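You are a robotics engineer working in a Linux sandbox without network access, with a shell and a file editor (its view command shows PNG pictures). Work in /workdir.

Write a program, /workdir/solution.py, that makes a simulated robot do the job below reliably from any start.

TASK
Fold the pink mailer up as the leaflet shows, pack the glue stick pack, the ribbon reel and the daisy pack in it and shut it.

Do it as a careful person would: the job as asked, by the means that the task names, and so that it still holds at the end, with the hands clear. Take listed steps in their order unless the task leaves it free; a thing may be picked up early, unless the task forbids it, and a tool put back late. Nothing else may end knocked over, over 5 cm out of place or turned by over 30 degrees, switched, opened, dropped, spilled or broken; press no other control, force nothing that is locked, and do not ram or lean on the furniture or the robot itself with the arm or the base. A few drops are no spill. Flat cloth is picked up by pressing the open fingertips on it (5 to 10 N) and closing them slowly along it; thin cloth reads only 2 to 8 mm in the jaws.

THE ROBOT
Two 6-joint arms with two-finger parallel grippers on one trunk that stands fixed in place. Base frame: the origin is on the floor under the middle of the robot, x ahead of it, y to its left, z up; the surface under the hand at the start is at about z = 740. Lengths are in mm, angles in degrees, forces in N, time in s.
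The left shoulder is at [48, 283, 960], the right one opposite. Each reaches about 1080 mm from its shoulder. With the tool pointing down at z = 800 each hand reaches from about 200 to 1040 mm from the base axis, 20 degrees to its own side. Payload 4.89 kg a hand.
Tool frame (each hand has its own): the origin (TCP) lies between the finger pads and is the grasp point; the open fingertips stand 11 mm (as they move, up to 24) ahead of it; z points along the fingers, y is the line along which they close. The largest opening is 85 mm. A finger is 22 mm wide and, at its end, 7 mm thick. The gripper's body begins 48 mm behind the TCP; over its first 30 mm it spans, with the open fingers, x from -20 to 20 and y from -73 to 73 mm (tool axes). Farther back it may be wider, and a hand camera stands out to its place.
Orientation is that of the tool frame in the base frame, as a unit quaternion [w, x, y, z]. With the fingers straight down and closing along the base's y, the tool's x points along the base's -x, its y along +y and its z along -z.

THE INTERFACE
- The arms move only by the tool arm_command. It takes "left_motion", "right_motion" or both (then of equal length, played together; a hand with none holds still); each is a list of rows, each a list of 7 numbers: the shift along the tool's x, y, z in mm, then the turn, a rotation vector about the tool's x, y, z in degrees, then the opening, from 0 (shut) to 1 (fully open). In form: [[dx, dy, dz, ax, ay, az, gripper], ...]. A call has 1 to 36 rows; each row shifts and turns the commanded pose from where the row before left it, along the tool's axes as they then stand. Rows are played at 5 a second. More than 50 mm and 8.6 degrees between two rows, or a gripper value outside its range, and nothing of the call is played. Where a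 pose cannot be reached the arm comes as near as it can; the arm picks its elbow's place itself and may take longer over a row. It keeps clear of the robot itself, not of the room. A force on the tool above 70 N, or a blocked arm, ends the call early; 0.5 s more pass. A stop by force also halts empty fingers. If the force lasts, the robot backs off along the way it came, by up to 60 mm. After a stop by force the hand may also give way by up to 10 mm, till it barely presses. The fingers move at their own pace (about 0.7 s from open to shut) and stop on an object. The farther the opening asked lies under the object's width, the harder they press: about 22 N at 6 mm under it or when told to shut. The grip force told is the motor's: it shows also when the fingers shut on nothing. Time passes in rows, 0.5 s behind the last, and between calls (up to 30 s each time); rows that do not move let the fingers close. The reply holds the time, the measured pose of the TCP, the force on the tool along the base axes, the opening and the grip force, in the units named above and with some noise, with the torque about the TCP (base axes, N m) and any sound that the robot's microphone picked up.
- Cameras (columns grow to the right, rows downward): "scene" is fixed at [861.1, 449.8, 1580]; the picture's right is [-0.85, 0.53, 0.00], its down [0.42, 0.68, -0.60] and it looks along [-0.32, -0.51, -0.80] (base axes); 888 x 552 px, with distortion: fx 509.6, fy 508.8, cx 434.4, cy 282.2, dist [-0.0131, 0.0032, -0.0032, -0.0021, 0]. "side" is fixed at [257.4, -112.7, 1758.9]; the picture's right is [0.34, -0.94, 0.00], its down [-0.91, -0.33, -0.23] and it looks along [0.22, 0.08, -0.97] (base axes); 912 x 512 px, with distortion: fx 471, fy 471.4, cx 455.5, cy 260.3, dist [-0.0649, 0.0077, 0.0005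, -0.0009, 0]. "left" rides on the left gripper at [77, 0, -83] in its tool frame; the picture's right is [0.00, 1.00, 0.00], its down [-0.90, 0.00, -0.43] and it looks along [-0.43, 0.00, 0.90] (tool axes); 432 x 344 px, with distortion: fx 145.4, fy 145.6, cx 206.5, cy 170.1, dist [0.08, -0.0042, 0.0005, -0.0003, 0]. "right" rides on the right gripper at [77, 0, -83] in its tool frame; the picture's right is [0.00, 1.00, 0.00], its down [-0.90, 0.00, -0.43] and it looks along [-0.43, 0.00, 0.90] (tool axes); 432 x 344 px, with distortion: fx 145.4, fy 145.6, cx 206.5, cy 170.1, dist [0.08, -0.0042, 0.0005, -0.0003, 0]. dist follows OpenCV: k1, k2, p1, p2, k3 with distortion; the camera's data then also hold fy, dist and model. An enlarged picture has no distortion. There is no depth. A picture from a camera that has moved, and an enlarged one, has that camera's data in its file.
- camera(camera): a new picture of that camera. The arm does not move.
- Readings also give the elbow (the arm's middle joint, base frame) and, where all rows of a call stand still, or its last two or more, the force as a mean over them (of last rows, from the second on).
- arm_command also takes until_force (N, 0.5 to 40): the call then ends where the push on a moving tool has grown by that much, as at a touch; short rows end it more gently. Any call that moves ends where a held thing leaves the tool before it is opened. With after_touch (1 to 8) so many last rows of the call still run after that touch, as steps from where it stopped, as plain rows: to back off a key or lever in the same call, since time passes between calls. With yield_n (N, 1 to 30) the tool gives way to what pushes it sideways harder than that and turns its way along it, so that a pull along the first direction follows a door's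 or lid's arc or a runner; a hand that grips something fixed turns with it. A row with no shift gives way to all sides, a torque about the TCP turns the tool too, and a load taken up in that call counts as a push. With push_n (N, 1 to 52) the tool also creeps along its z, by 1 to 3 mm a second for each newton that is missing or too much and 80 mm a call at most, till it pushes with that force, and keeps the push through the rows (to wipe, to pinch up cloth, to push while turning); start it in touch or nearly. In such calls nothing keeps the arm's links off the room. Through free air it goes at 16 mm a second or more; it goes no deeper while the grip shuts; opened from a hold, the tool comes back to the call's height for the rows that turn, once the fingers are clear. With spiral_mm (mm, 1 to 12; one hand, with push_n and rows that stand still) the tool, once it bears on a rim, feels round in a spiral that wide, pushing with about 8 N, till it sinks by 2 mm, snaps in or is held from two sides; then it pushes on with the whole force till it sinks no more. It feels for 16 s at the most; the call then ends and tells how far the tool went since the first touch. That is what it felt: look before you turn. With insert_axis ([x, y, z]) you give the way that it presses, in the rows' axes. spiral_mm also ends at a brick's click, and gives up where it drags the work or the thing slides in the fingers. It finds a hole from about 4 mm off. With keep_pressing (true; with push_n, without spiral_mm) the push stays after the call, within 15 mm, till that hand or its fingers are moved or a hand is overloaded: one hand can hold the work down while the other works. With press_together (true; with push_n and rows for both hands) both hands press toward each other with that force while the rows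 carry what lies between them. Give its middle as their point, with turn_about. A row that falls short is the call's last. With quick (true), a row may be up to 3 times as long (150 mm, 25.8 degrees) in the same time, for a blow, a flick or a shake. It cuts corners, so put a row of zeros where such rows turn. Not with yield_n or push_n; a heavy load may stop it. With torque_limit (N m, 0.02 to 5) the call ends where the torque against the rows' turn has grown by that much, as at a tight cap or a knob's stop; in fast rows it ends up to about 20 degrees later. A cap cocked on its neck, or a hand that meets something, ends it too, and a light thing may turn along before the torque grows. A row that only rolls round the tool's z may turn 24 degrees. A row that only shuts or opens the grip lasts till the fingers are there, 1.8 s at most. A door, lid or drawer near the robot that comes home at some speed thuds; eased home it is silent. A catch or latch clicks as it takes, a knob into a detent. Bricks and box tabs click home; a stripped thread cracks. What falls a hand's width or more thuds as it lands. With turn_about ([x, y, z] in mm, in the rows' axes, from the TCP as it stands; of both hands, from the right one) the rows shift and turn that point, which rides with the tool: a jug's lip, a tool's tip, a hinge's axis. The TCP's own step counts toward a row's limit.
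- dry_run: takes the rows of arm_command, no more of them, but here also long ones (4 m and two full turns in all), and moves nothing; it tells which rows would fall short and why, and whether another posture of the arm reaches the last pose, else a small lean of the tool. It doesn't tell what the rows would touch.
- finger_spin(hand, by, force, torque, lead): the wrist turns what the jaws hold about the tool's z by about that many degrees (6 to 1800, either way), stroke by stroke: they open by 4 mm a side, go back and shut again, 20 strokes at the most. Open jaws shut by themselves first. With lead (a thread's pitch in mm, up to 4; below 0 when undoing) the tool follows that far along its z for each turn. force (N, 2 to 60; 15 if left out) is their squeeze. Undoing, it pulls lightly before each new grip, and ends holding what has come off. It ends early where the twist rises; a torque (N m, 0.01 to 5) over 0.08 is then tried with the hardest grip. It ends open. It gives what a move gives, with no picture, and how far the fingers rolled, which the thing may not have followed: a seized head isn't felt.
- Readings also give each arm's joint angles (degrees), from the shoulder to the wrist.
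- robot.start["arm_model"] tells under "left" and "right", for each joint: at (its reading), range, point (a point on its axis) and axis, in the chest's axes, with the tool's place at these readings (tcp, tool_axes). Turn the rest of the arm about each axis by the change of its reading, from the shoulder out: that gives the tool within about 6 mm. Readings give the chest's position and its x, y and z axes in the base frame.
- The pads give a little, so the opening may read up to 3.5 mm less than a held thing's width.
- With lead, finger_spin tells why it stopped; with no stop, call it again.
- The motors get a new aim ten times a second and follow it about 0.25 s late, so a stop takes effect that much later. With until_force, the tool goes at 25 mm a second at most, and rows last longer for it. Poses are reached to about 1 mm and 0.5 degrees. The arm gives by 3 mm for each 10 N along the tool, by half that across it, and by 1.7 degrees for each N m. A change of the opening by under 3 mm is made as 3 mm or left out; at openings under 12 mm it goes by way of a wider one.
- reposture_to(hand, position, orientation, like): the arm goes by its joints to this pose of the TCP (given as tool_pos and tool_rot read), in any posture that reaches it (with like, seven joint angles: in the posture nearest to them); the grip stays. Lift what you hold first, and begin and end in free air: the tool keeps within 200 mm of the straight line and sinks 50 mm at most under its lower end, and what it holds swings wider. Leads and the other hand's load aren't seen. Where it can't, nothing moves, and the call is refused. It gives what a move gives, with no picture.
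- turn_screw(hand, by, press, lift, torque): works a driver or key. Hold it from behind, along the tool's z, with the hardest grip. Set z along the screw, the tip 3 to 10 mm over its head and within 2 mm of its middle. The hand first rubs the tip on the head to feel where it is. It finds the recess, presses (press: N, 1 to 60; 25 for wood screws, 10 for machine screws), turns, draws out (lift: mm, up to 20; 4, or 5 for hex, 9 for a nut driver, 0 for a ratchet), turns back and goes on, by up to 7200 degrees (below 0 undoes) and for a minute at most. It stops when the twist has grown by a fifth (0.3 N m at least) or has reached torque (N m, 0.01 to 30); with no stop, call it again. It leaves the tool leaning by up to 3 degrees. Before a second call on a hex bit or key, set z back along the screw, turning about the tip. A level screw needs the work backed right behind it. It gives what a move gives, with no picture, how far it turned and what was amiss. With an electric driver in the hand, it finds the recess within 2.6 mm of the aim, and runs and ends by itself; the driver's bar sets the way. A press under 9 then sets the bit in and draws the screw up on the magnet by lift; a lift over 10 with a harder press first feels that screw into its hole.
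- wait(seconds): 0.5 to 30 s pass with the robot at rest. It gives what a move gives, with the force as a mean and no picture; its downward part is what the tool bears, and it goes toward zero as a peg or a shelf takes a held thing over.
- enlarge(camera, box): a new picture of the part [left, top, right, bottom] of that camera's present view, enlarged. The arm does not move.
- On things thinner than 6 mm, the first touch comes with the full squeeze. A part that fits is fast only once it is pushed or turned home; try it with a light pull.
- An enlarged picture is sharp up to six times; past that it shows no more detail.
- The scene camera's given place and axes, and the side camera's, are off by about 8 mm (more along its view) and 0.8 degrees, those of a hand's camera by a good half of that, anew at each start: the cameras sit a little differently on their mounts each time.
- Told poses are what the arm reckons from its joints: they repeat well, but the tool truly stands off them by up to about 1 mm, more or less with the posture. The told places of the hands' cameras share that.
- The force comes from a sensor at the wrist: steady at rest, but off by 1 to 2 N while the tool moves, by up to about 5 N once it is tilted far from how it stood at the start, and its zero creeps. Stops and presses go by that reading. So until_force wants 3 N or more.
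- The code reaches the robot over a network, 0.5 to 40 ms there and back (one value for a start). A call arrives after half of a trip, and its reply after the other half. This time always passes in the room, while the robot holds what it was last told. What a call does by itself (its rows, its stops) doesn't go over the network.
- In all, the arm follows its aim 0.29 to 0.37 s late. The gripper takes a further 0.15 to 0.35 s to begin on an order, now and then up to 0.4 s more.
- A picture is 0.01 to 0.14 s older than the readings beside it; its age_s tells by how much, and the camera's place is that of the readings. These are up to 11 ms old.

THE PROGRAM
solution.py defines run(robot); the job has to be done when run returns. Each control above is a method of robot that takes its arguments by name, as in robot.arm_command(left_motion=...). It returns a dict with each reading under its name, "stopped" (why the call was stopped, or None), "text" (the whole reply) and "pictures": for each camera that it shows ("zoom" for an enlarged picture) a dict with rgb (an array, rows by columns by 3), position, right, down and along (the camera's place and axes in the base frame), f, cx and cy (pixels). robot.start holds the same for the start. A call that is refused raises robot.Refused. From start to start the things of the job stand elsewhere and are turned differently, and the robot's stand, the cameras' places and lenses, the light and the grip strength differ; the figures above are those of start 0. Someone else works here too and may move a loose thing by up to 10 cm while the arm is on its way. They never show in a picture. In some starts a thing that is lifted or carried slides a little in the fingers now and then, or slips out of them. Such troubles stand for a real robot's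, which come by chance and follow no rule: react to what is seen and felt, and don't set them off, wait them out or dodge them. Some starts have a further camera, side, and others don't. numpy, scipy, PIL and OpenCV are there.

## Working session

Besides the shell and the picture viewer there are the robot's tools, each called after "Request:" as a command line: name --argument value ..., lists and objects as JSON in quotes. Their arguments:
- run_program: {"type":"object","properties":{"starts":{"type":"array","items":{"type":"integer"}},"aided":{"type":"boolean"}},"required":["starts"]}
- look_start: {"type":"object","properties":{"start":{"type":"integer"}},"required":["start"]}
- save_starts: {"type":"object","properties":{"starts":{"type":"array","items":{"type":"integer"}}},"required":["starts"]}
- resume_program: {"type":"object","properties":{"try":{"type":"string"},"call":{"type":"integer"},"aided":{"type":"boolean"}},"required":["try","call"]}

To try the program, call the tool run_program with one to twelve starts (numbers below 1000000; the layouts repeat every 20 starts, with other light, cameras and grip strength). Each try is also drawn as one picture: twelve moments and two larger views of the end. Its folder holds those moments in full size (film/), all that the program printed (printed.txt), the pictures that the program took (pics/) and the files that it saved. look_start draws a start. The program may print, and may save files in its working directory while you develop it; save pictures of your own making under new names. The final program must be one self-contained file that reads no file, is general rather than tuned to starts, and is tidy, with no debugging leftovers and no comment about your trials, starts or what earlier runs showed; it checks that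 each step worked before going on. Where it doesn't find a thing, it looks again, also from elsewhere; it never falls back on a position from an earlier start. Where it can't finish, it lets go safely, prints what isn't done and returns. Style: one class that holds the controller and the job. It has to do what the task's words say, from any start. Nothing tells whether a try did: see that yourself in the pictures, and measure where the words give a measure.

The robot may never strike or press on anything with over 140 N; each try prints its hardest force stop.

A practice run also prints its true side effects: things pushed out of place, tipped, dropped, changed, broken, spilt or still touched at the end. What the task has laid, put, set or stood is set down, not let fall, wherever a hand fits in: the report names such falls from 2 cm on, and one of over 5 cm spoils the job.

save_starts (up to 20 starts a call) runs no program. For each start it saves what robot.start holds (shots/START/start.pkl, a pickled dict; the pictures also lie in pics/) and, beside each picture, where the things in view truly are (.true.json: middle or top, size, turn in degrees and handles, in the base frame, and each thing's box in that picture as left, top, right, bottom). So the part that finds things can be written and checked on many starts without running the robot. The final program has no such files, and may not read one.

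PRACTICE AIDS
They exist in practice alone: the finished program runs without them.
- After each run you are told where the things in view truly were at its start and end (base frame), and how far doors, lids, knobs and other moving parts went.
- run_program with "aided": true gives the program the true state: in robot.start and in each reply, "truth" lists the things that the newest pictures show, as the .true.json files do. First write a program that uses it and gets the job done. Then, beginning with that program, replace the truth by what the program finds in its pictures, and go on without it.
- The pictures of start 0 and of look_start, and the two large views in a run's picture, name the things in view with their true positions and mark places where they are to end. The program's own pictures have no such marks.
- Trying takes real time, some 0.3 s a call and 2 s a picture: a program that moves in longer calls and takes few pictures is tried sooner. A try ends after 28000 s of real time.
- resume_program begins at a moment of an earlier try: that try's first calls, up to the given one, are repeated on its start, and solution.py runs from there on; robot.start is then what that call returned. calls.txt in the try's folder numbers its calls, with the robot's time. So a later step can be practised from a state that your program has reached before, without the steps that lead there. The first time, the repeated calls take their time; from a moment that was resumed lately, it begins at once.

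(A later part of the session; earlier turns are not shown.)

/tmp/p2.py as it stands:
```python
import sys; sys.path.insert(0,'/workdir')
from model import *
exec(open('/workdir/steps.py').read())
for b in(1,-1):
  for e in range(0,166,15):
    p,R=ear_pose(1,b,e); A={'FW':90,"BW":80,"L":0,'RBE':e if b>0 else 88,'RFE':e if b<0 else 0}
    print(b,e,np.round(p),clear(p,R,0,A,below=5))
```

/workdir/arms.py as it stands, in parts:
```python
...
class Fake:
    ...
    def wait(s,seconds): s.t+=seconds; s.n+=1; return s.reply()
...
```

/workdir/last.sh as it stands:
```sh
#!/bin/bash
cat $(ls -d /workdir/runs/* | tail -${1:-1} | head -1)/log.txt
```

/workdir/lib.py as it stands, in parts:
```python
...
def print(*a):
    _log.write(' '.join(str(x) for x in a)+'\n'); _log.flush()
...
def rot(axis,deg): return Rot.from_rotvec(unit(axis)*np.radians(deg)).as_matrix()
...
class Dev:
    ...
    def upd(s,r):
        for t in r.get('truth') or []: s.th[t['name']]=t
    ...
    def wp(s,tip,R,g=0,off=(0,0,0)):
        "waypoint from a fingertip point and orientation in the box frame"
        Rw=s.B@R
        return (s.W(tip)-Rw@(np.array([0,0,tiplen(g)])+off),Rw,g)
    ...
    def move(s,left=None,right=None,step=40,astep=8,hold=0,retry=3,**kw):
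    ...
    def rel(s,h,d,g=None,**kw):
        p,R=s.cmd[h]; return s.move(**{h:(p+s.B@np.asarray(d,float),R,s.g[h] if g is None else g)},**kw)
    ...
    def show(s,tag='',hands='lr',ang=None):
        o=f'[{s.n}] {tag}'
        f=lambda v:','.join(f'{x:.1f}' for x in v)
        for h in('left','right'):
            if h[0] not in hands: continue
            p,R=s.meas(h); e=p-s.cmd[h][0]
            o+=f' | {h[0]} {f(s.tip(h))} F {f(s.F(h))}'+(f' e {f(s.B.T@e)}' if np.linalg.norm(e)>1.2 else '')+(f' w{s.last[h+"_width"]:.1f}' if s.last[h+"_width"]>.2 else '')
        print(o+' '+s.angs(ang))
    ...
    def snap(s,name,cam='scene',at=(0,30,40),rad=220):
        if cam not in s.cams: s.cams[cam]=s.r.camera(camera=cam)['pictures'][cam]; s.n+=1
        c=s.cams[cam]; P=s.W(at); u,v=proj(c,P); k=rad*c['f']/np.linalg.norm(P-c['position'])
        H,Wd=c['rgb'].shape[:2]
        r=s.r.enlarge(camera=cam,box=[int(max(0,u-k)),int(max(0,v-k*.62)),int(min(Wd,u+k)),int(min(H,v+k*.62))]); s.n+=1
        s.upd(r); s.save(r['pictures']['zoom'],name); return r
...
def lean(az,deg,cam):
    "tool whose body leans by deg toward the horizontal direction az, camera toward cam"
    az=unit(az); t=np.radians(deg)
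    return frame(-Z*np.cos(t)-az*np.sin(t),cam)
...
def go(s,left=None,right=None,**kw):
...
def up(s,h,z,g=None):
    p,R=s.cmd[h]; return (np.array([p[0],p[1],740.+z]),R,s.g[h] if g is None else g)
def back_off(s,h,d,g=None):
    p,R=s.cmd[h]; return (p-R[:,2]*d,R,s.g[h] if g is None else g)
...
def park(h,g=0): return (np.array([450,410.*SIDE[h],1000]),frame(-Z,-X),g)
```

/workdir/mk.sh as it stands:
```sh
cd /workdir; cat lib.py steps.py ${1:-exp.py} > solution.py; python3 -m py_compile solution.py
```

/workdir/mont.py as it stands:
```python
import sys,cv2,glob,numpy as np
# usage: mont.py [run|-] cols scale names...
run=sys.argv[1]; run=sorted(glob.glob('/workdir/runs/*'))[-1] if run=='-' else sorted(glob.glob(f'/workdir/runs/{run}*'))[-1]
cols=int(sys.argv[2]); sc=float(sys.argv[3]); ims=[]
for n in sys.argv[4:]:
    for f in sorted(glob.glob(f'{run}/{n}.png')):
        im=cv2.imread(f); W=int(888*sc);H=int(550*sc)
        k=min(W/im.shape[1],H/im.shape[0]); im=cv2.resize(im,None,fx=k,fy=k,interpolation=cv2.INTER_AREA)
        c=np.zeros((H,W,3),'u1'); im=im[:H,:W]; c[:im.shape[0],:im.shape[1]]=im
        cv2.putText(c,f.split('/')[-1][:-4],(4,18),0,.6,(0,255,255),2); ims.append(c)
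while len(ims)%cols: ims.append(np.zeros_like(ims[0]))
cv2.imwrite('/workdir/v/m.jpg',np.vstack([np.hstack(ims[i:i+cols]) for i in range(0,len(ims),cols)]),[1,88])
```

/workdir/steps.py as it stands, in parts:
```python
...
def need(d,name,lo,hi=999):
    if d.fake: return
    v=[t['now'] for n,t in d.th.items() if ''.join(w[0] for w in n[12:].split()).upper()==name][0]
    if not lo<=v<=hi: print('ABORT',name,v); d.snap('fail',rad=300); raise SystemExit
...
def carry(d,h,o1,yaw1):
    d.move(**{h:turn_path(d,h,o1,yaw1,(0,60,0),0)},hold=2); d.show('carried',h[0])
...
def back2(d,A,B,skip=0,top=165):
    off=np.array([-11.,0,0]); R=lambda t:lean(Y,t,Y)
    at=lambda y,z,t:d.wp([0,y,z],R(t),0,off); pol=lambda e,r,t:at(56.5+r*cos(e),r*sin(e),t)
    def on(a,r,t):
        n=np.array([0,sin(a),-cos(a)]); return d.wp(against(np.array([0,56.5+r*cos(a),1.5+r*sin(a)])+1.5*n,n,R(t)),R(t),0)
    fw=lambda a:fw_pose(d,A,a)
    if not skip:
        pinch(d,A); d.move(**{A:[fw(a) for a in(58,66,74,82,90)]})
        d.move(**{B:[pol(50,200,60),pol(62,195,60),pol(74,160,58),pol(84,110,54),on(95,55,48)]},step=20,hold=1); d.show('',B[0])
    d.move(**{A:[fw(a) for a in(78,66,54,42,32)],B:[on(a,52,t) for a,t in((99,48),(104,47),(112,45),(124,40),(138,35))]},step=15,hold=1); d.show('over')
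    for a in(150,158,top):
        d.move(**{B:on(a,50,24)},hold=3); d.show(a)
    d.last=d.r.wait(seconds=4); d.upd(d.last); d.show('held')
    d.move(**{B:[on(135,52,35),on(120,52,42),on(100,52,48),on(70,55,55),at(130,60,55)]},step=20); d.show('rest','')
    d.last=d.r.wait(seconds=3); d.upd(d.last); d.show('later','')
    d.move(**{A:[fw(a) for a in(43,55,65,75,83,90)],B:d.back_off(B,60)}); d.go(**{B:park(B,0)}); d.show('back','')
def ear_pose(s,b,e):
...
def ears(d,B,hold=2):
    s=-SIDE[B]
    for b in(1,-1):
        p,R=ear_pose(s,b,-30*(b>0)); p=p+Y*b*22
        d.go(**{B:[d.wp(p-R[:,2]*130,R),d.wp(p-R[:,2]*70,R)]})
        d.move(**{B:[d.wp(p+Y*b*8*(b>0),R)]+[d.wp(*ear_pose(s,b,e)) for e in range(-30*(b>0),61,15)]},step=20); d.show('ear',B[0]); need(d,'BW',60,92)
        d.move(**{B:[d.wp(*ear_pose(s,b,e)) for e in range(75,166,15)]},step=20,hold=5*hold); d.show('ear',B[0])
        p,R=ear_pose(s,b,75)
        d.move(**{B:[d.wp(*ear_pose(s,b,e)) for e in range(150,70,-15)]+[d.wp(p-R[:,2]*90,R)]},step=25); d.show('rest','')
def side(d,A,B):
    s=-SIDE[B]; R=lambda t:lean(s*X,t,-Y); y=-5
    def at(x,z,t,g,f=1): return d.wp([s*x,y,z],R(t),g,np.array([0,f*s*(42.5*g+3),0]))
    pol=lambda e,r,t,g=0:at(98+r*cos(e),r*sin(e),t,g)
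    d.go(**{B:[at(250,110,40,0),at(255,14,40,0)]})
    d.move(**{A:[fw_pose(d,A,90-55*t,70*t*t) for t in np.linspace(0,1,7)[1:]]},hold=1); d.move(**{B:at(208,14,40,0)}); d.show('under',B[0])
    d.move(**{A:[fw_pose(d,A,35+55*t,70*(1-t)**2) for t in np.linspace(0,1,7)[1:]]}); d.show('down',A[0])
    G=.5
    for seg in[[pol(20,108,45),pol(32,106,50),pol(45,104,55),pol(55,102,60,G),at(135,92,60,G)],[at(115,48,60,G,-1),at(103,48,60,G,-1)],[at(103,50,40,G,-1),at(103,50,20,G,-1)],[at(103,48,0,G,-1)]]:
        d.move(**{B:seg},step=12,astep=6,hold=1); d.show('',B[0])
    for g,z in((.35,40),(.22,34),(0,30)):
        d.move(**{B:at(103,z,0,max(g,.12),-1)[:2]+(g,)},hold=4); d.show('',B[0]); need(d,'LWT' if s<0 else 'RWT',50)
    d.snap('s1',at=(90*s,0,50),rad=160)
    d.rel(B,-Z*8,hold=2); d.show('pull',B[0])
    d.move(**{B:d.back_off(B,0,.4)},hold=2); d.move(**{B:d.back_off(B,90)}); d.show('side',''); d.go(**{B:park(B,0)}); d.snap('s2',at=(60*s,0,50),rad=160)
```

Request:
resume_program --try "029_start14" --call 35 --aided true

```text
start 14: the program ran to its end; ended at 183 s after 36 calls; force stops 0; side effects: kit box front is still touched; picture: runs/032_start14/film.png
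truly, at the start (base frame, mm): pink mailer middle [551.0, -69.0, 741.0], turned -92.0 degrees; glue stick pack middle [592.0, 287.0, 748.0], turned 16.0 degrees; pink mailer inside top [555.0, -69.0, 743.0], turned -92.0 degrees; ribbon reel middle [499.0, -401.0, 749.0], turned 79.0 degrees; daisy pack middle [617.0, -387.0, 749.0], turned 105.0 degrees; pink mailer left back ear middle [643.0, 48.0, 741.0], turned to 0.0 degrees (shut 90.0, open 0.0); pink mailer left outer wall middle [557.0, 61.0, 741.0], turned to -0.0 degrees (shut 90.0, open 0.0); pink mailer left wall top middle [558.0, 96.0, 741.0], turned to 0.0 degrees (shut 90.0, open 0.0); pink mailer left lid wing middle [731.0, 34.0, 741.0], turned to 0.0 degrees (shut 90.0, open 0.0); pink mailer left inner wall middle [560.0, 130.0, 741.0], turned to 0.0 degrees (shut 90.0, open 0.0); pink mailer back wall middle [640.0, -72.0, 741.0], turned to -0.0 degrees (shut 90.0, open 0.0); pink mailer right inner wall middle [543.0, -268.0, 741.0], turned to 0.0 degrees (shut 90.0, open 0.0); pink mailer lid middle [726.0, -76.0, 741.0], turned to -0.0 degrees (shut 90.0, open 0.0); pink mailer right wall top middle [545.0, -234.0, 741.0], turned to 0.0 degrees (shut 90.0, open 0.0); pink mailer left front ear middle [470.0, 55.0, 741.0], turned to -0.0 degrees (shut 90.0, open 0.0); pink mailer right outer wall middle [546.0, -199.0, 741.0], turned to -0.0 degrees (shut 90.0, open 0.0)
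truly, at the end (base frame, mm): pink mailer middle [620.0, 1.0, 742.0], turned -90.0 degrees; glue stick pack middle [593.0, 275.0, 748.0], turned 14.0 degrees; pink mailer inside top [624.0, 1.0, 743.0], turned -90.0 degrees; ribbon reel middle [499.0, -401.0, 749.0], turned 79.0 degrees; daisy pack middle [617.0, -387.0, 749.0], turned 105.0 degrees; pink mailer right front ear middle [564.0, -119.0, 773.0], turned to -0.0 degrees (shut 90.0, open 0.0); pink mailer front wall middle [563.0, 1.0, 774.0], turned to 89.2 degrees (shut 90.0, open 0.0); pink mailer right outer wall middle [621.0, -129.0, 742.0], turned to 0.4 degrees (shut 90.0, open 0.0); pink mailer right wall top middle [621.0, -164.0, 742.0], turned to 0.0 degrees (shut 90.0, open 0.0); pink mailer back wall middle [681.0, 1.0, 773.0], turned to 82.8 degrees (shut 90.0, open 0.0); pink mailer right back ear middle [691.0, -116.0, 770.0], turned to -23.7 degrees (shut 90.0, open 0.0); pink mailer right lid wing middle [693.0, -109.0, 859.0], turned to 0.2 degrees (shut 90.0, open 0.0); pink mailer lid middle [692.0, 1.0, 858.0], turned to 0.0 degrees (shut 90.0, open 0.0); pink mailer right inner wall middle [621.0, -198.0, 743.0], turned to -0.0 degrees (shut 90.0, open 0.0); pink mailer left front ear middle [588.0, 96.0, 773.0], turned to 89.4 degrees (shut 90.0, open 0.0); pink mailer left inner wall middle [620.0, 111.0, 812.0], turned to 62.0 degrees (shut 90.0, open 0.0)
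truly, parts that move: pink mailer left back ear turns from 90 (shut) to 0 (open) degrees: 0 at the start, -53.4 to 159 on the way, 87.6 at the end; pink mailer left outer wall turns from 90 (shut) to 0 (open) degrees: -0 at the start, -9.2 to 90.5 on the way, 51.4 at the end; pink mailer left wall top turns from 90 (shut) to 0 (open) degrees: 0 at the start, 0 to 74.2 on the way, 40.3 at the end; pink mailer left lid wing turns from 90 (shut) to 0 (open) degrees: 0 at the start, 0 to 0 on the way, 0 at the end; pink mailer left inner wall turns from 90 (shut) to 0 (open) degrees: 0 at the start, 0 to 110.6 on the way, 62 at the end; pink mailer back wall turns from 90 (shut) to 0 (open) degrees: -0 at the start, -0 to 154.8 on the way, 82.8 at the end; pink mailer right inner wall turns from 90 (shut) to 0 (open) degrees: 0 at the start, 0 to 0 on the way, -0 at the end; pink mailer lid turns from 90 (shut) to 0 (open) degrees: -0 at the start, -11 to 1.1 on the way, 0 at the end
```

```bash
cd /workdir && ./last.sh; python3 mont.py - 2 .8 s1 s2 fail
```

```text
[1] over | l 0.6,19.8,39.3 F 2.5,3.4,2.5 | r 54.5,-82.9,17.3 F -0.4,-4.6,-0.3 w2.8 box -2,-2,2,1d,1 BW=136 FW=34 LBE=-1 L=1 RBE=-1 TF=1
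[2] 150 | l 0.9,15.2,33.9 F -0.0,8.6,12.1 e 0.7,0.8,5.1 | r 54.8,-84.0,17.8 F 1.0,-7.4,-1.3 e -0.1,-1.6,0.3 w2.8 box -2,-4,1,1d,0 BW=143 FW=33 LBE=-12 L=1 RBE=-12 TF=1
[3] 158 | l 0.8,12.0,30.0 F -2.8,10.2,18.5 e 0.7,1.4,7.9 | r 55.0,-84.0,17.7 F 0.8,-7.7,-1.9 e -0.0,-1.6,0.3 w2.8 box -2,-4,1,1d,0 BW=148 FW=33 LBE=-23 L=-2 RBE=-23
[4] 165 | l 1.2,10.2,27.1 F -3.4,10.7,21.9 e 1.0,1.5,9.4 | r 55.1,-84.1,17.6 F 1.1,-7.6,-2.4 e 0.1,-1.7,0.2 w2.8 box -1,-4,1,1d,0 BW=151 FW=33 LBE=-33 L=-6 RBE=-33
[4] held | l 1.3,8.5,23.2 F -0.8,4.9,15.6 e 1.1,-0.4,5.6 | r 55.3,-83.7,17.5 F 1.0,-7.2,-2.4 e 0.3,-1.4,0.0 w3.2 box -1,-4,1,1d,0 BW=155 FW=33 LBE=-53 L=-11 RBE=-53 TF=-2
   resync left [-0.6 -0.9 -1.1]
[5] rest box -2,-2,3,1d,1 BW=91 FW=33 LBE=-25 RBE=-25 TF=-2
[5] later box -2,-2,3,1d,1 BW=91 FW=33 LBE=-25 RBE=-25 TF=-2
[7] back box -1,1,3,0d,1 BW=86 FW=90 LBE=-25 RBE=-25 ROW=1 TF=-1
[8] carried | r 54.3,-56.8,31.3 F 1.4,0.4,1.9 w2.8 box -2,0,3,0d,1 BW=85 FW=89 LBE=-25 RBE=-25 TF=-1
[10] ear | l -123.9,32.6,16.5 F -1.3,2.3,-1.0 box -2,-1,3,1d,1 BW=86 FW=89 LBE=59 RBE=-25 ROW=1 TF=-1
[11] ear | l -63.4,35.6,12.7 F -0.4,0.6,-0.8 box -1,1,3,0d,1 BW=82 FW=89 LBE=159 RBE=-25 ROW=1 TF=-1
[12] rest box -1,1,3,0d,1 BW=82 FW=89 LBE=88 RBE=-25 ROW=1 TF=-1
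[14] ear | l -126.4,-32.9,26.9 F -1.3,-1.3,-0.2 box 0,2,3,-1d,1 BW=82 FW=89 LBE=88 LFE=53 RBE=-25 ROW=1 TF=-1
[15] ear | l -63.7,-33.9,27.4 F -1.2,1.2,-0.6 box -1,0,3,0d,1 BW=82 FW=89 LBE=88 LFE=165 RBE=-25 ROW=1 TF=-1
[16] rest box -1,0,3,0d,1 BW=82 FW=89 LBE=88 LFE=93 RBE=-25 ROW=1 TF=-1
[19] under | l -211.9,-3.8,14.0 F -8.0,4.4,0.7 e -1.8,1.3,1.8 box 3,-3,67,0d,3 BW=82 FW=34 LBE=88 LFE=92 LIW=19 LOW=-9 LWT=17 RBE=-24 TF=-1
[20] down | r 54.4,-56.5,32.1 F 1.3,-0.9,1.8 w2.8 box 0,1,2,0d,0 BW=81 FW=89 LBE=88 LFE=92 LIW=14 LOW=9 LWT=9 RBE=-24 TF=-1
[21]  | l -147.0,-4.8,72.3 F -1.9,1.9,-1.4 e 0.2,0.1,1.4 w42.5 box 0,1,2,0d,0 BW=81 FW=89 LBE=88 LFE=92 LIW=14 LOW=63 LWT=10 RBE=-24 TF=-1
[22]  | l -90.8,-4.8,71.0 F -3.5,1.3,0.1 e 0.1,0.1,2.0 w43.2 box 0,1,2,0d,0 BW=81 FW=89 LBE=91 LFE=92 LIW=20 LOW=90 LWT=20 RBE=-24 TF=-1
[23]  | l -79.9,-4.7,61.0 F -1.3,-0.5,2.7 e 0.2,0.3,2.4 w44.0 box 0,1,2,-1d,0 BW=81 FW=89 LBE=91 LFE=93 LIW=27 LOW=90 LWT=62 RBE=-24 TF=-1
[24]  | l -78.8,-4.5,51.1 F -2.0,0.1,3.6 e -0.0,0.5,2.8 w44.8 box 0,1,2,0d,0 BW=82 FW=89 LBE=91 LFE=93 LIW=49 LOW=90 LWT=67 RBE=-24 TF=-1
[25]  | l -84.9,-4.6,42.4 F 0.2,-0.3,3.7 e 0.2,0.4,2.4 w30.0 box 0,1,2,0d,0 BW=82 FW=89 LBE=90 LFE=93 LIW=68 LOW=90 LWT=70 RBE=-24 TF=-1
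[26]  | l -90.7,-4.7,35.6 F -0.1,-1.0,2.5 e -0.0,0.3,1.5 w20.0 box -1,1,2,0d,0 BW=83 FW=89 LBE=90 LFE=93 LIW=86 LOW=90 LWT=74 RBE=-24 TF=-1
[27]  | l -95.5,-4.9,32.3 F -0.8,-0.9,3.7 e -0.6,0.1,2.3 w9.2 box 0,1,2,0d,0 BW=83 FW=89 LBE=90 LFE=90 LIW=111 LOW=90 LWT=69 RBE=-24 TF=-1
[30] pull | l -95.4,-4.8,32.0 F -3.9,-6.0,21.0 e -0.5,0.1,10.0 w9.2 box 0,1,2,0d,0 BW=83 FW=89 LBE=90 LFE=90 LIW=110 LOW=90 LWT=70 RBE=-24 TF=-1
   resync left [-0.5 -0.1 10.4]
   resync left [ 0.3  0.3 -9.4]
[32] side box -1,0,2,0d,0 BW=83 FW=89 LBE=88 LFE=89 LIW=62 LOW=51 LWT=40 RBE=-24 TF=-1
183.3 246.79616618156433
```

```bash
cd /workdir && cat > exp.py <<'EOF'
def run(robot):
    d=Dev(robot); d.o=np.array([620,0,740.]); d.B=rot(Z,-90); d.g['right']=0; d.g['left']=0
    B='left'; s=-1; g=.14
    at=lambda y,z,t,g:d.wp([95*s,y,z],lean(-Y,t,-Y),g)
    d.move(left=at(-5,32,0,g),hold=3); d.show('open','l')
    d.move(left=at(5,20,0,g),step=5,hold=1); d.show('drag','l')
    d.move(left=[at(15,24,32,g)],astep=5); d.show('lean','l')
    for z in(19,16,13,10):
        d.move(left=at(15,z,32,g),hold=2); d.show(z,'l')
    d.snap('s1',at=(90*s,0,50),rad=160)
    d.move(left=at(15,10,32,0),hold=3); d.show('sq','l')
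    d.move(**{B:d.back_off(B,0,.3)},hold=2); d.move(**{B:d.up(B,110)}); d.show('side',''); d.snap('s2',at=(60*s,0,50),rad=160)
EOF
./mk.sh
```

```text
(no output)
```

Request:
resume_program --try "032_start14" --call 62 --aided true

```text
start 14: the program ran to its end; ended at 189 s after 14 calls; force stops 0; side effects: kit box front is still touched; kit box left inner is still touched; picture: runs/033_start14/film.png
truly, at the start (base frame, mm): pink mailer middle [551.0, -69.0, 741.0], turned -92.0 degrees; glue stick pack middle [592.0, 287.0, 748.0], turned 16.0 degrees; pink mailer inside top [555.0, -69.0, 743.0], turned -92.0 degrees; ribbon reel middle [499.0, -401.0, 749.0], turned 79.0 degrees; daisy pack middle [617.0, -387.0, 749.0], turned 105.0 degrees; pink mailer left back ear middle [643.0, 48.0, 741.0], turned to 0.0 degrees (shut 90.0, open 0.0); pink mailer left outer wall middle [557.0, 61.0, 741.0], turned to -0.0 degrees (shut 90.0, open 0.0); pink mailer left wall top middle [558.0, 96.0, 741.0], turned to 0.0 degrees (shut 90.0, open 0.0); pink mailer left lid wing middle [731.0, 34.0, 741.0], turned to 0.0 degrees (shut 90.0, open 0.0); pink mailer left inner wall middle [560.0, 130.0, 741.0], turned to 0.0 degrees (shut 90.0, open 0.0); pink mailer back wall middle [640.0, -72.0, 741.0], turned to -0.0 degrees (shut 90.0, open 0.0); pink mailer right inner wall middle [543.0, -268.0, 741.0], turned to 0.0 degrees (shut 90.0, open 0.0); pink mailer lid middle [726.0, -76.0, 741.0], turned to -0.0 degrees (shut 90.0, open 0.0); pink mailer right wall top middle [545.0, -234.0, 741.0], turned to 0.0 degrees (shut 90.0, open 0.0); pink mailer left front ear middle [470.0, 55.0, 741.0], turned to -0.0 degrees (shut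 90.0, open 0.0); pink mailer right outer wall middle [546.0, -199.0, 741.0], turned to -0.0 degrees (shut 90.0, open 0.0)
truly, at the end (base frame, mm): pink mailer middle [621.0, 2.0, 743.0], turned -90.0 degrees; glue stick pack middle [593.0, 275.0, 748.0], turned 14.0 degrees; pink mailer inside top [625.0, 2.0, 745.0], turned -90.0 degrees; ribbon reel middle [499.0, -401.0, 749.0], turned 79.0 degrees; daisy pack middle [617.0, -387.0, 749.0], turned 105.0 degrees; pink mailer left inner wall middle [621.0, 103.0, 812.0], turned to 66.8 degrees (shut 90.0, open 0.0); pink mailer left wall top middle [621.0, 133.0, 801.0], turned to 40.4 degrees (shut 90.0, open 0.0); pink mailer right front ear middle [565.0, -119.0, 772.0], turned to -0.0 degrees (shut 90.0, open 0.0); pink mailer front wall middle [564.0, 1.0, 775.0], turned to 88.9 degrees (shut 90.0, open 0.0); pink mailer left lid wing middle [693.0, 111.0, 861.0], turned to 0.0 degrees (shut 90.0, open 0.0); pink mailer left back ear middle [657.0, 97.0, 777.0], turned to 87.7 degrees (shut 90.0, open 0.0); pink mailer left outer wall middle [621.0, 117.0, 771.0], turned to 56.9 degrees (shut 90.0, open 0.0); pink mailer left front ear middle [589.0, 97.0, 775.0], turned to 89.4 degrees (shut 90.0, open 0.0); pink mailer right outer wall middle [621.0, -128.0, 742.0], turned to 0.9 degrees (shut 90.0, open 0.0); pink mailer lid middle [693.0, 1.0, 860.0], turned to -0.0 degrees (shut 90.0, open 0.0); pink mailer right wall top middle [621.0, -163.0, 742.0], turned to 0.0 degrees (shut 90.0, open 0.0)
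truly, parts that move: pink mailer left back ear turns from 90 (shut) to 0 (open) degrees: 0 at the start, -53.4 to 159 on the way, 87.7 at the end; pink mailer left outer wall turns from 90 (shut) to 0 (open) degrees: -0 at the start, -9.2 to 90.5 on the way, 56.9 at the end; pink mailer left wall top turns from 90 (shut) to 0 (open) degrees: 0 at the start, 0 to 74.5 on the way, 40.4 at the end; pink mailer left lid wing turns from 90 (shut) to 0 (open) degrees: 0 at the start, 0 to 0 on the way, 0 at the end; pink mailer left inner wall turns from 90 (shut) to 0 (open) degrees: 0 at the start, 0 to 110.9 on the way, 66.8 at the end; pink mailer back wall turns from 90 (shut) to 0 (open) degrees: -0 at the start, -0 to 154.8 on the way, 82.7 at the end; pink mailer right inner wall turns from 90 (shut) to 0 (open) degrees: 0 at the start, 0 to 0 on the way, -0 at the end; pink mailer lid turns from 90 (shut) to 0 (open) degrees: -0 at the start, -11 to 1.1 on the way, -0 at the end
```

```bash
cd /workdir && ./last.sh; python3 mont.py - 2 .8 s1 s2 fail
```

```text
[1] open | l -94.4,-5.8,31.6 F 2.5,-0.9,2.3 w14.5 box -1,0,2,0d,0 BW=83 FW=89 LBE=89 LFE=90 LIW=97 LOW=89 LWT=74
[2] drag | l -93.5,3.8,21.0 F 2.7,-4.4,6.3 e 1.3,-1.1,1.0 w14.5 box -1,2,2,0d,0 BW=83 FW=89 LBE=89 LFE=90 LIW=102 LOW=89 LWT=72
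   (left the tool; again)
[4] lean | l -95.1,14.7,24.2 F 1.8,0.2,-0.5 w12.0 box -1,2,2,0d,1 BW=83 FW=89 LBE=90 LFE=90 LIW=108 LOW=90 LWT=69
[5] 19 | l -95.1,15.4,19.3 F 2.4,0.3,0.3 w12.0 box -1,2,2,0d,1 BW=83 FW=89 LBE=90 LFE=90 LIW=108 LOW=90 LWT=70
[6] 16 | l -94.9,15.3,16.0 F 1.9,1.0,0.2 w12.0 box -1,1,2,0d,1 BW=83 FW=89 LBE=90 LFE=90 LIW=108 LOW=90 LWT=69
[7] 13 | l -94.8,15.2,13.5 F 1.0,0.8,1.3 w12.0 box -1,1,2,0d,1 BW=83 FW=89 LBE=90 LFE=90 LIW=108 LOW=90 LWT=69
[8] 10 | l -94.8,14.6,12.3 F 0.2,-0.9,5.5 e 0.2,-0.4,2.3 w12.5 box -1,1,2,0d,0 BW=83 FW=89 LBE=90 LFE=90 LIW=108 LOW=90 LWT=70
[11] sq | l -95.7,15.0,12.0 F -0.1,0.3,4.6 e -0.6,-0.1,2.2 w9.2 box 0,2,2,0d,0 BW=83 FW=89 LBE=90 LFE=90 LIW=111 LOW=90 LWT=69
   resync left [-0.7 -0.2  3. ]
   resync left [ 0.3 -0.3 -3.1]
[13] side box -2,1,3,0d,1 BW=83 FW=89 LBE=88 LFE=89 LIW=67 LOW=57 LWT=40 ROW=1
```

```bash
cd /workdir && python3 - <<'EOF'
s=open('steps.py').read()
s=s.replace("wait(seconds=4); d.upd(d.last); d.show('held')","wait(seconds=20); d.upd(d.last); d.show('held')").replace("    d.last=d.r.wait(seconds=3); d.upd(d.last); d.show('later','')\n","    d.last=d.r.wait(seconds=10); d.upd(d.last); d.show('later','')\n")
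s=s.replace("d.move(**{A:[fw(a) for a in(43,55,65,75,83,90)],B:d.back_off(B,60)}); d.go(**{B:park(B,0)}); d.show('back','')","d.move(**{A:[fw(a) for a in(43,55,65,75,83,90)],B:d.back_off(B,60)}); d.show('A up',''); d.go(**{B:park(B,0)}); d.show('back','')")
s=s.replace("-30*(b>0)","-45*(b>0)")
s=s.replace("d.go(**{B:[at(250,110,40,0),at(255,14,40,0)]})","d.go(**{B:[at(250,110,60,0),at(255,22,60,0)]})").replace("at(208,14,40,0)","at(212,22,60,0)").replace("pol(20,108,45),pol(32,106,50),pol(45,104,55)","pol(20,112,60),pol(32,108,60),pol(45,104,60)")
s=s.replace("need(d,'LWT' if s<0 else 'RWT',50)","need(d,'LWT' if s<0 else 'RWT',50)").replace("((.35,40),(.22,34),(0,30))","((.35,40),(.22,34),(.12,32),(0,32))").replace("    d.rel(B,-Z*8,hold=2); d.show('pull',B[0])\n","")
open('steps.py','w').write(s)
EOF
cat > exp.py <<'EOF'
def run(robot):
    d=Dev(robot); d.o=np.array([590,-90,740.]); d.g['right']=0; d.g['left']=0
    back2(d,'right','left',1); carry(d,'right',(620,0),-90)
    ears(d,'left'); side(d,'right','left')
    print(d.last['t'],time.time()-d.t0)
EOF
./mk.sh; sed -i 's/range(0,166,15)/range(-45,166,15)/; s/"BW":80/"BW":88/' /tmp/p2.py; python3 /tmp/p2.py | head -4
```

```text
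1 -45 [113.  90.  12.] back-RBE:-4 link-RBE:-1 pad-RBE:-1 inner-RBE:-1 pad-table:5
1 -30 [121.  83.  12.] back-RBE:-4 inner-RBE:0 link-RBE:1 pad-RBE:1 pad-table:5
1 -15 [127.  77.  12.] back-RBE:-2 pad-RBE:1 inner-RBE:3 link-RBE:5 pad-table:5
1 0 [131.  69.  12.] back-RBE:-0 pad-RBE:1 pad-table:5
```

Request:
resume_program --try "029_start14" --call 35 --aided true

```text
start 14: the program ran to its end; ended at 208 s after 37 calls; force stops 0; side effects: kit box front is still touched; picture: runs/034_start14/film.png
truly, at the start (base frame, mm): pink mailer middle [551.0, -69.0, 741.0], turned -92.0 degrees; glue stick pack middle [592.0, 287.0, 748.0], turned 16.0 degrees; pink mailer inside top [555.0, -69.0, 743.0], turned -92.0 degrees; ribbon reel middle [499.0, -401.0, 749.0], turned 79.0 degrees; daisy pack middle [617.0, -387.0, 749.0], turned 105.0 degrees; pink mailer left back ear middle [643.0, 48.0, 741.0], turned to 0.0 degrees (shut 90.0, open 0.0); pink mailer left outer wall middle [557.0, 61.0, 741.0], turned to -0.0 degrees (shut 90.0, open 0.0); pink mailer left wall top middle [558.0, 96.0, 741.0], turned to 0.0 degrees (shut 90.0, open 0.0); pink mailer left lid wing middle [731.0, 34.0, 741.0], turned to 0.0 degrees (shut 90.0, open 0.0); pink mailer left inner wall middle [560.0, 130.0, 741.0], turned to 0.0 degrees (shut 90.0, open 0.0); pink mailer back wall middle [640.0, -72.0, 741.0], turned to -0.0 degrees (shut 90.0, open 0.0); pink mailer right inner wall middle [543.0, -268.0, 741.0], turned to 0.0 degrees (shut 90.0, open 0.0); pink mailer lid middle [726.0, -76.0, 741.0], turned to -0.0 degrees (shut 90.0, open 0.0); pink mailer right wall top middle [545.0, -234.0, 741.0], turned to 0.0 degrees (shut 90.0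, open 0.0); pink mailer left front ear middle [470.0, 55.0, 741.0], turned to -0.0 degrees (shut 90.0, open 0.0); pink mailer right outer wall middle [546.0, -199.0, 741.0], turned to -0.0 degrees (shut 90.0, open 0.0)
truly, at the end (base frame, mm): pink mailer middle [620.0, 1.0, 742.0], turned -90.0 degrees; glue stick pack middle [593.0, 240.0, 748.0], turned 13.0 degrees; pink mailer inside top [624.0, 1.0, 743.0], turned -90.0 degrees; ribbon reel middle [499.0, -401.0, 749.0], turned 79.0 degrees; daisy pack middle [617.0, -387.0, 749.0], turned 105.0 degrees; pink mailer right front ear middle [564.0, -119.0, 772.0], turned to -0.0 degrees (shut 90.0, open 0.0); pink mailer front wall middle [563.0, 1.0, 774.0], turned to 88.7 degrees (shut 90.0, open 0.0); pink mailer right outer wall middle [621.0, -129.0, 742.0], turned to 0.5 degrees (shut 90.0, open 0.0); pink mailer right wall top middle [621.0, -164.0, 742.0], turned to -0.0 degrees (shut 90.0, open 0.0); pink mailer back wall middle [679.0, 1.0, 773.0], turned to 86.1 degrees (shut 90.0, open 0.0); pink mailer right back ear middle [691.0, -116.0, 771.0], turned to -27.7 degrees (shut 90.0, open 0.0); pink mailer right lid wing middle [686.0, -109.0, 859.0], turned to 0.2 degrees (shut 90.0, open 0.0); pink mailer lid middle [686.0, 1.0, 859.0], turned to -0.0 degrees (shut 90.0, open 0.0); pink mailer right inner wall middle [621.0, -198.0, 743.0], turned to -0.0 degrees (shut 90.0, open 0.0); pink mailer left front ear middle [588.0, 96.0, 773.0], turned to 89.2 degrees (shut 90.0, open 0.0); pink mailer left inner wall middle [621.0, 112.0, 816.0], turned to 34.6 degrees (shut 90.0, open 0.0)
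truly, parts that move: pink mailer left back ear turns from 90 (shut) to 0 (open) degrees: 0 at the start, -56.1 to 157.5 on the way, 87.2 at the end; pink mailer left outer wall turns from 90 (shut) to 0 (open) degrees: -0 at the start, -0.4 to 90.4 on the way, 51.4 at the end; pink mailer left wall top turns from 90 (shut) to 0 (open) degrees: 0 at the start, 0 to 99.1 on the way, 57.3 at the end; pink mailer left lid wing turns from 90 (shut) to 0 (open) degrees: 0 at the start, 0 to 0 on the way, 0 at the end; pink mailer left inner wall turns from 90 (shut) to 0 (open) degrees: 0 at the start, 0 to 63.8 on the way, 34.6 at the end; pink mailer back wall turns from 90 (shut) to 0 (open) degrees: -0 at the start, -0 to 155.3 on the way, 86.1 at the end; pink mailer right inner wall turns from 90 (shut) to 0 (open) degrees: 0 at the start, 0 to 0 on the way, -0 at the end; pink mailer lid turns from 90 (shut) to 0 (open) degrees: -0 at the start, -11.6 to 1.1 on the way, -0 at the end
```

```bash
cd /workdir && ./last.sh; python3 mont.py - 2 .8 s1 s2 fail
```

```text
[1] over | l 0.6,19.8,39.3 F 2.5,3.4,2.5 | r 54.5,-82.9,17.3 F -0.4,-4.6,-0.3 w2.8 box -2,-2,2,1d,1 BW=136 FW=34 LBE=-1 L=1 RBE=-1 TF=1
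[2] 150 | l 0.9,15.1,33.9 F -0.5,8.6,12.1 e 0.8,0.8,5.0 | r 54.7,-84.0,17.8 F 1.0,-7.6,-1.2 e -0.1,-1.6,0.3 w2.8 box -2,-4,1,1d,0 BW=143 FW=33 LBE=-12 L=1 RBE=-12 TF=1
[3] 158 | l 0.8,11.9,29.8 F -2.9,10.7,18.2 e 0.8,1.4,7.7 | r 55.0,-84.1,17.7 F 0.8,-7.8,-1.8 e -0.0,-1.7,0.3 w2.8 box -2,-4,1,1d,0 BW=148 FW=33 LBE=-23 L=-2 RBE=-23
[4] 165 | l 1.1,10.2,27.0 F -3.9,11.2,21.8 e 1.1,1.5,9.3 | r 55.1,-84.1,17.7 F 1.1,-7.9,-2.3 e 0.1,-1.7,0.3 w2.8 box -1,-4,1,1d,0 BW=151 FW=33 LBE=-33 L=-6 RBE=-33
[4] held | l 1.2,8.5,22.7 F -1.0,4.4,12.7 e 1.2,-0.4,5.1 | r 55.4,-83.1,17.0 F 1.6,-6.3,-2.6 w3.2 box -1,-4,2,1d,0 BW=155 FW=33 LBE=-56 L=-12 RBE=-56 TF=-2
[5] rest box -2,-2,3,1d,1 BW=94 FW=33 LBE=-31 RBE=-31 TF=-2
[5] later box -2,-2,3,1d,1 BW=94 FW=33 LBE=-31 RBE=-31 TF=-2
[6] A up box 0,1,3,0d,1 BW=89 FW=89 LBE=-31 RBE=-31 ROW=1 TF=-1
   resync left [-0.1 -0.8 -1.9]
[7] back box 0,1,4,0d,1 BW=89 FW=89 LBE=-31 RBE=-31 ROW=1 TF=-1
[8] carried | r 54.4,-56.6,31.4 F 1.0,0.7,1.8 w2.8 box -1,1,3,0d,1 BW=89 FW=89 LBE=-31 RBE=-31 ROW=1 TF=-1
[10] ear | l -125.0,31.7,16.4 F -1.8,2.5,-1.2 box -2,-1,3,1d,1 BW=89 FW=89 LBE=57 RBE=-31 ROW=1 TF=-1
   resync left [-1.4 -0.4  1.2]
[11] ear | l -65.0,34.5,13.2 F -0.3,0.2,-0.8 box -1,1,3,0d,1 BW=85 FW=89 LBE=158 RBE=-31 ROW=1 TF=-1
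[12] rest box -1,1,3,0d,1 BW=85 FW=89 LBE=87 RBE=-31 ROW=1 TF=-1
[14] ear | l -126.0,-33.4,26.1 F -0.5,-1.6,-0.8 box 0,2,3,-1d,1 BW=85 FW=89 LBE=87 LFE=53 RBE=-31 ROW=1 TF=-1
[15] ear | l -63.1,-33.4,26.5 F -1.1,0.8,-0.2 box -1,0,3,0d,1 BW=85 FW=89 LBE=87 LFE=164 RBE=-31 ROW=1 TF=-1
[16] rest box -1,0,3,0d,1 BW=85 FW=89 LBE=87 LFE=90 RBE=-31 ROW=1 TF=-1
[19] under | l -215.6,-3.9,21.7 F -5.2,1.6,9.5 e -2.1,1.1,2.2 box -2,-2,72,0d,0 BW=85 FW=34 LBE=87 LFE=90 RBE=-30 TF=-1
[20] down | r 54.5,-56.8,32.1 F 1.3,-0.4,1.4 w2.8 box -2,0,3,0d,1 BW=85 FW=89 LBE=87 LFE=90 LIW=5 LOW=11 LWT=6 RBE=-28 ROW=1 TF=-1
[21]  | l -146.9,-4.8,70.2 F -1.7,0.9,-1.9 w42.5 box -2,1,3,0d,1 BW=85 FW=89 LBE=87 LFE=90 LIW=5 LOW=66 LWT=6 RBE=-28 ROW=1 TF=-1
[22]  | l -91.4,-4.2,69.1 F -4.1,1.7,0.5 w44.0 box 0,1,2,0d,0 BW=85 FW=89 LBE=91 LFE=90 LIW=11 LOW=90 LWT=28 RBE=-28 ROW=1 TF=-1
[23]  | l -80.3,-4.2,58.5 F -1.5,1.1,2.2 w44.0 box -1,0,2,0d,0 BW=85 FW=89 LBE=90 LFE=90 LIW=9 LOW=90 LWT=81 RBE=-28 ROW=1 TF=-1
[24]  | l -78.7,-4.7,48.2 F 0.1,0.2,2.6 w43.2 box -1,0,2,0d,0 BW=85 FW=89 LBE=90 LFE=90 LIW=19 LOW=90 LWT=95 RBE=-28 ROW=1 TF=-1
   (left the tool; again)
[26]  | l -85.3,-4.6,40.7 F 0.6,-0.3,2.2 w30.5 box -1,0,2,0d,0 BW=86 FW=89 LBE=90 LFE=90 LIW=38 LOW=90 LWT=98 RBE=-28 TF=-1
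[27]  | l -90.4,-5.1,35.7 F -0.5,0.7,3.9 e 0.2,-0.1,1.6 w20.5 box -1,0,2,0d,0 BW=86 FW=89 LBE=90 LFE=90 LIW=58 LOW=90 LWT=99 RBE=-28 TF=-1
[28]  | l -93.0,-5.0,35.0 F 3.8,-1.2,6.7 e 1.6,-0.1,2.9 w18.8 box -2,0,1,0d,0 BW=86 FW=89 LBE=89 LFE=89 LIW=63 LOW=89 LWT=98 RBE=-28 TF=-1
[29]  | l -93.1,-5.0,35.0 F 3.7,-1.3,7.2 e 1.5,-0.1,2.9 w18.8 box -2,0,1,0d,0 BW=86 FW=89 LBE=89 LFE=89 LIW=64 LOW=89 LWT=98 RBE=-28 TF=-1
   resync left [ 2.  -0.4  3.3]
   resync left [-0.3  0.4 -3.6]
[33] side box -1,0,2,0d,0 BW=86 FW=89 LBE=87 LFE=89 LIW=35 LOW=51 LWT=57 RBE=-28 TF=-1
208.4 389.7074134349823
```

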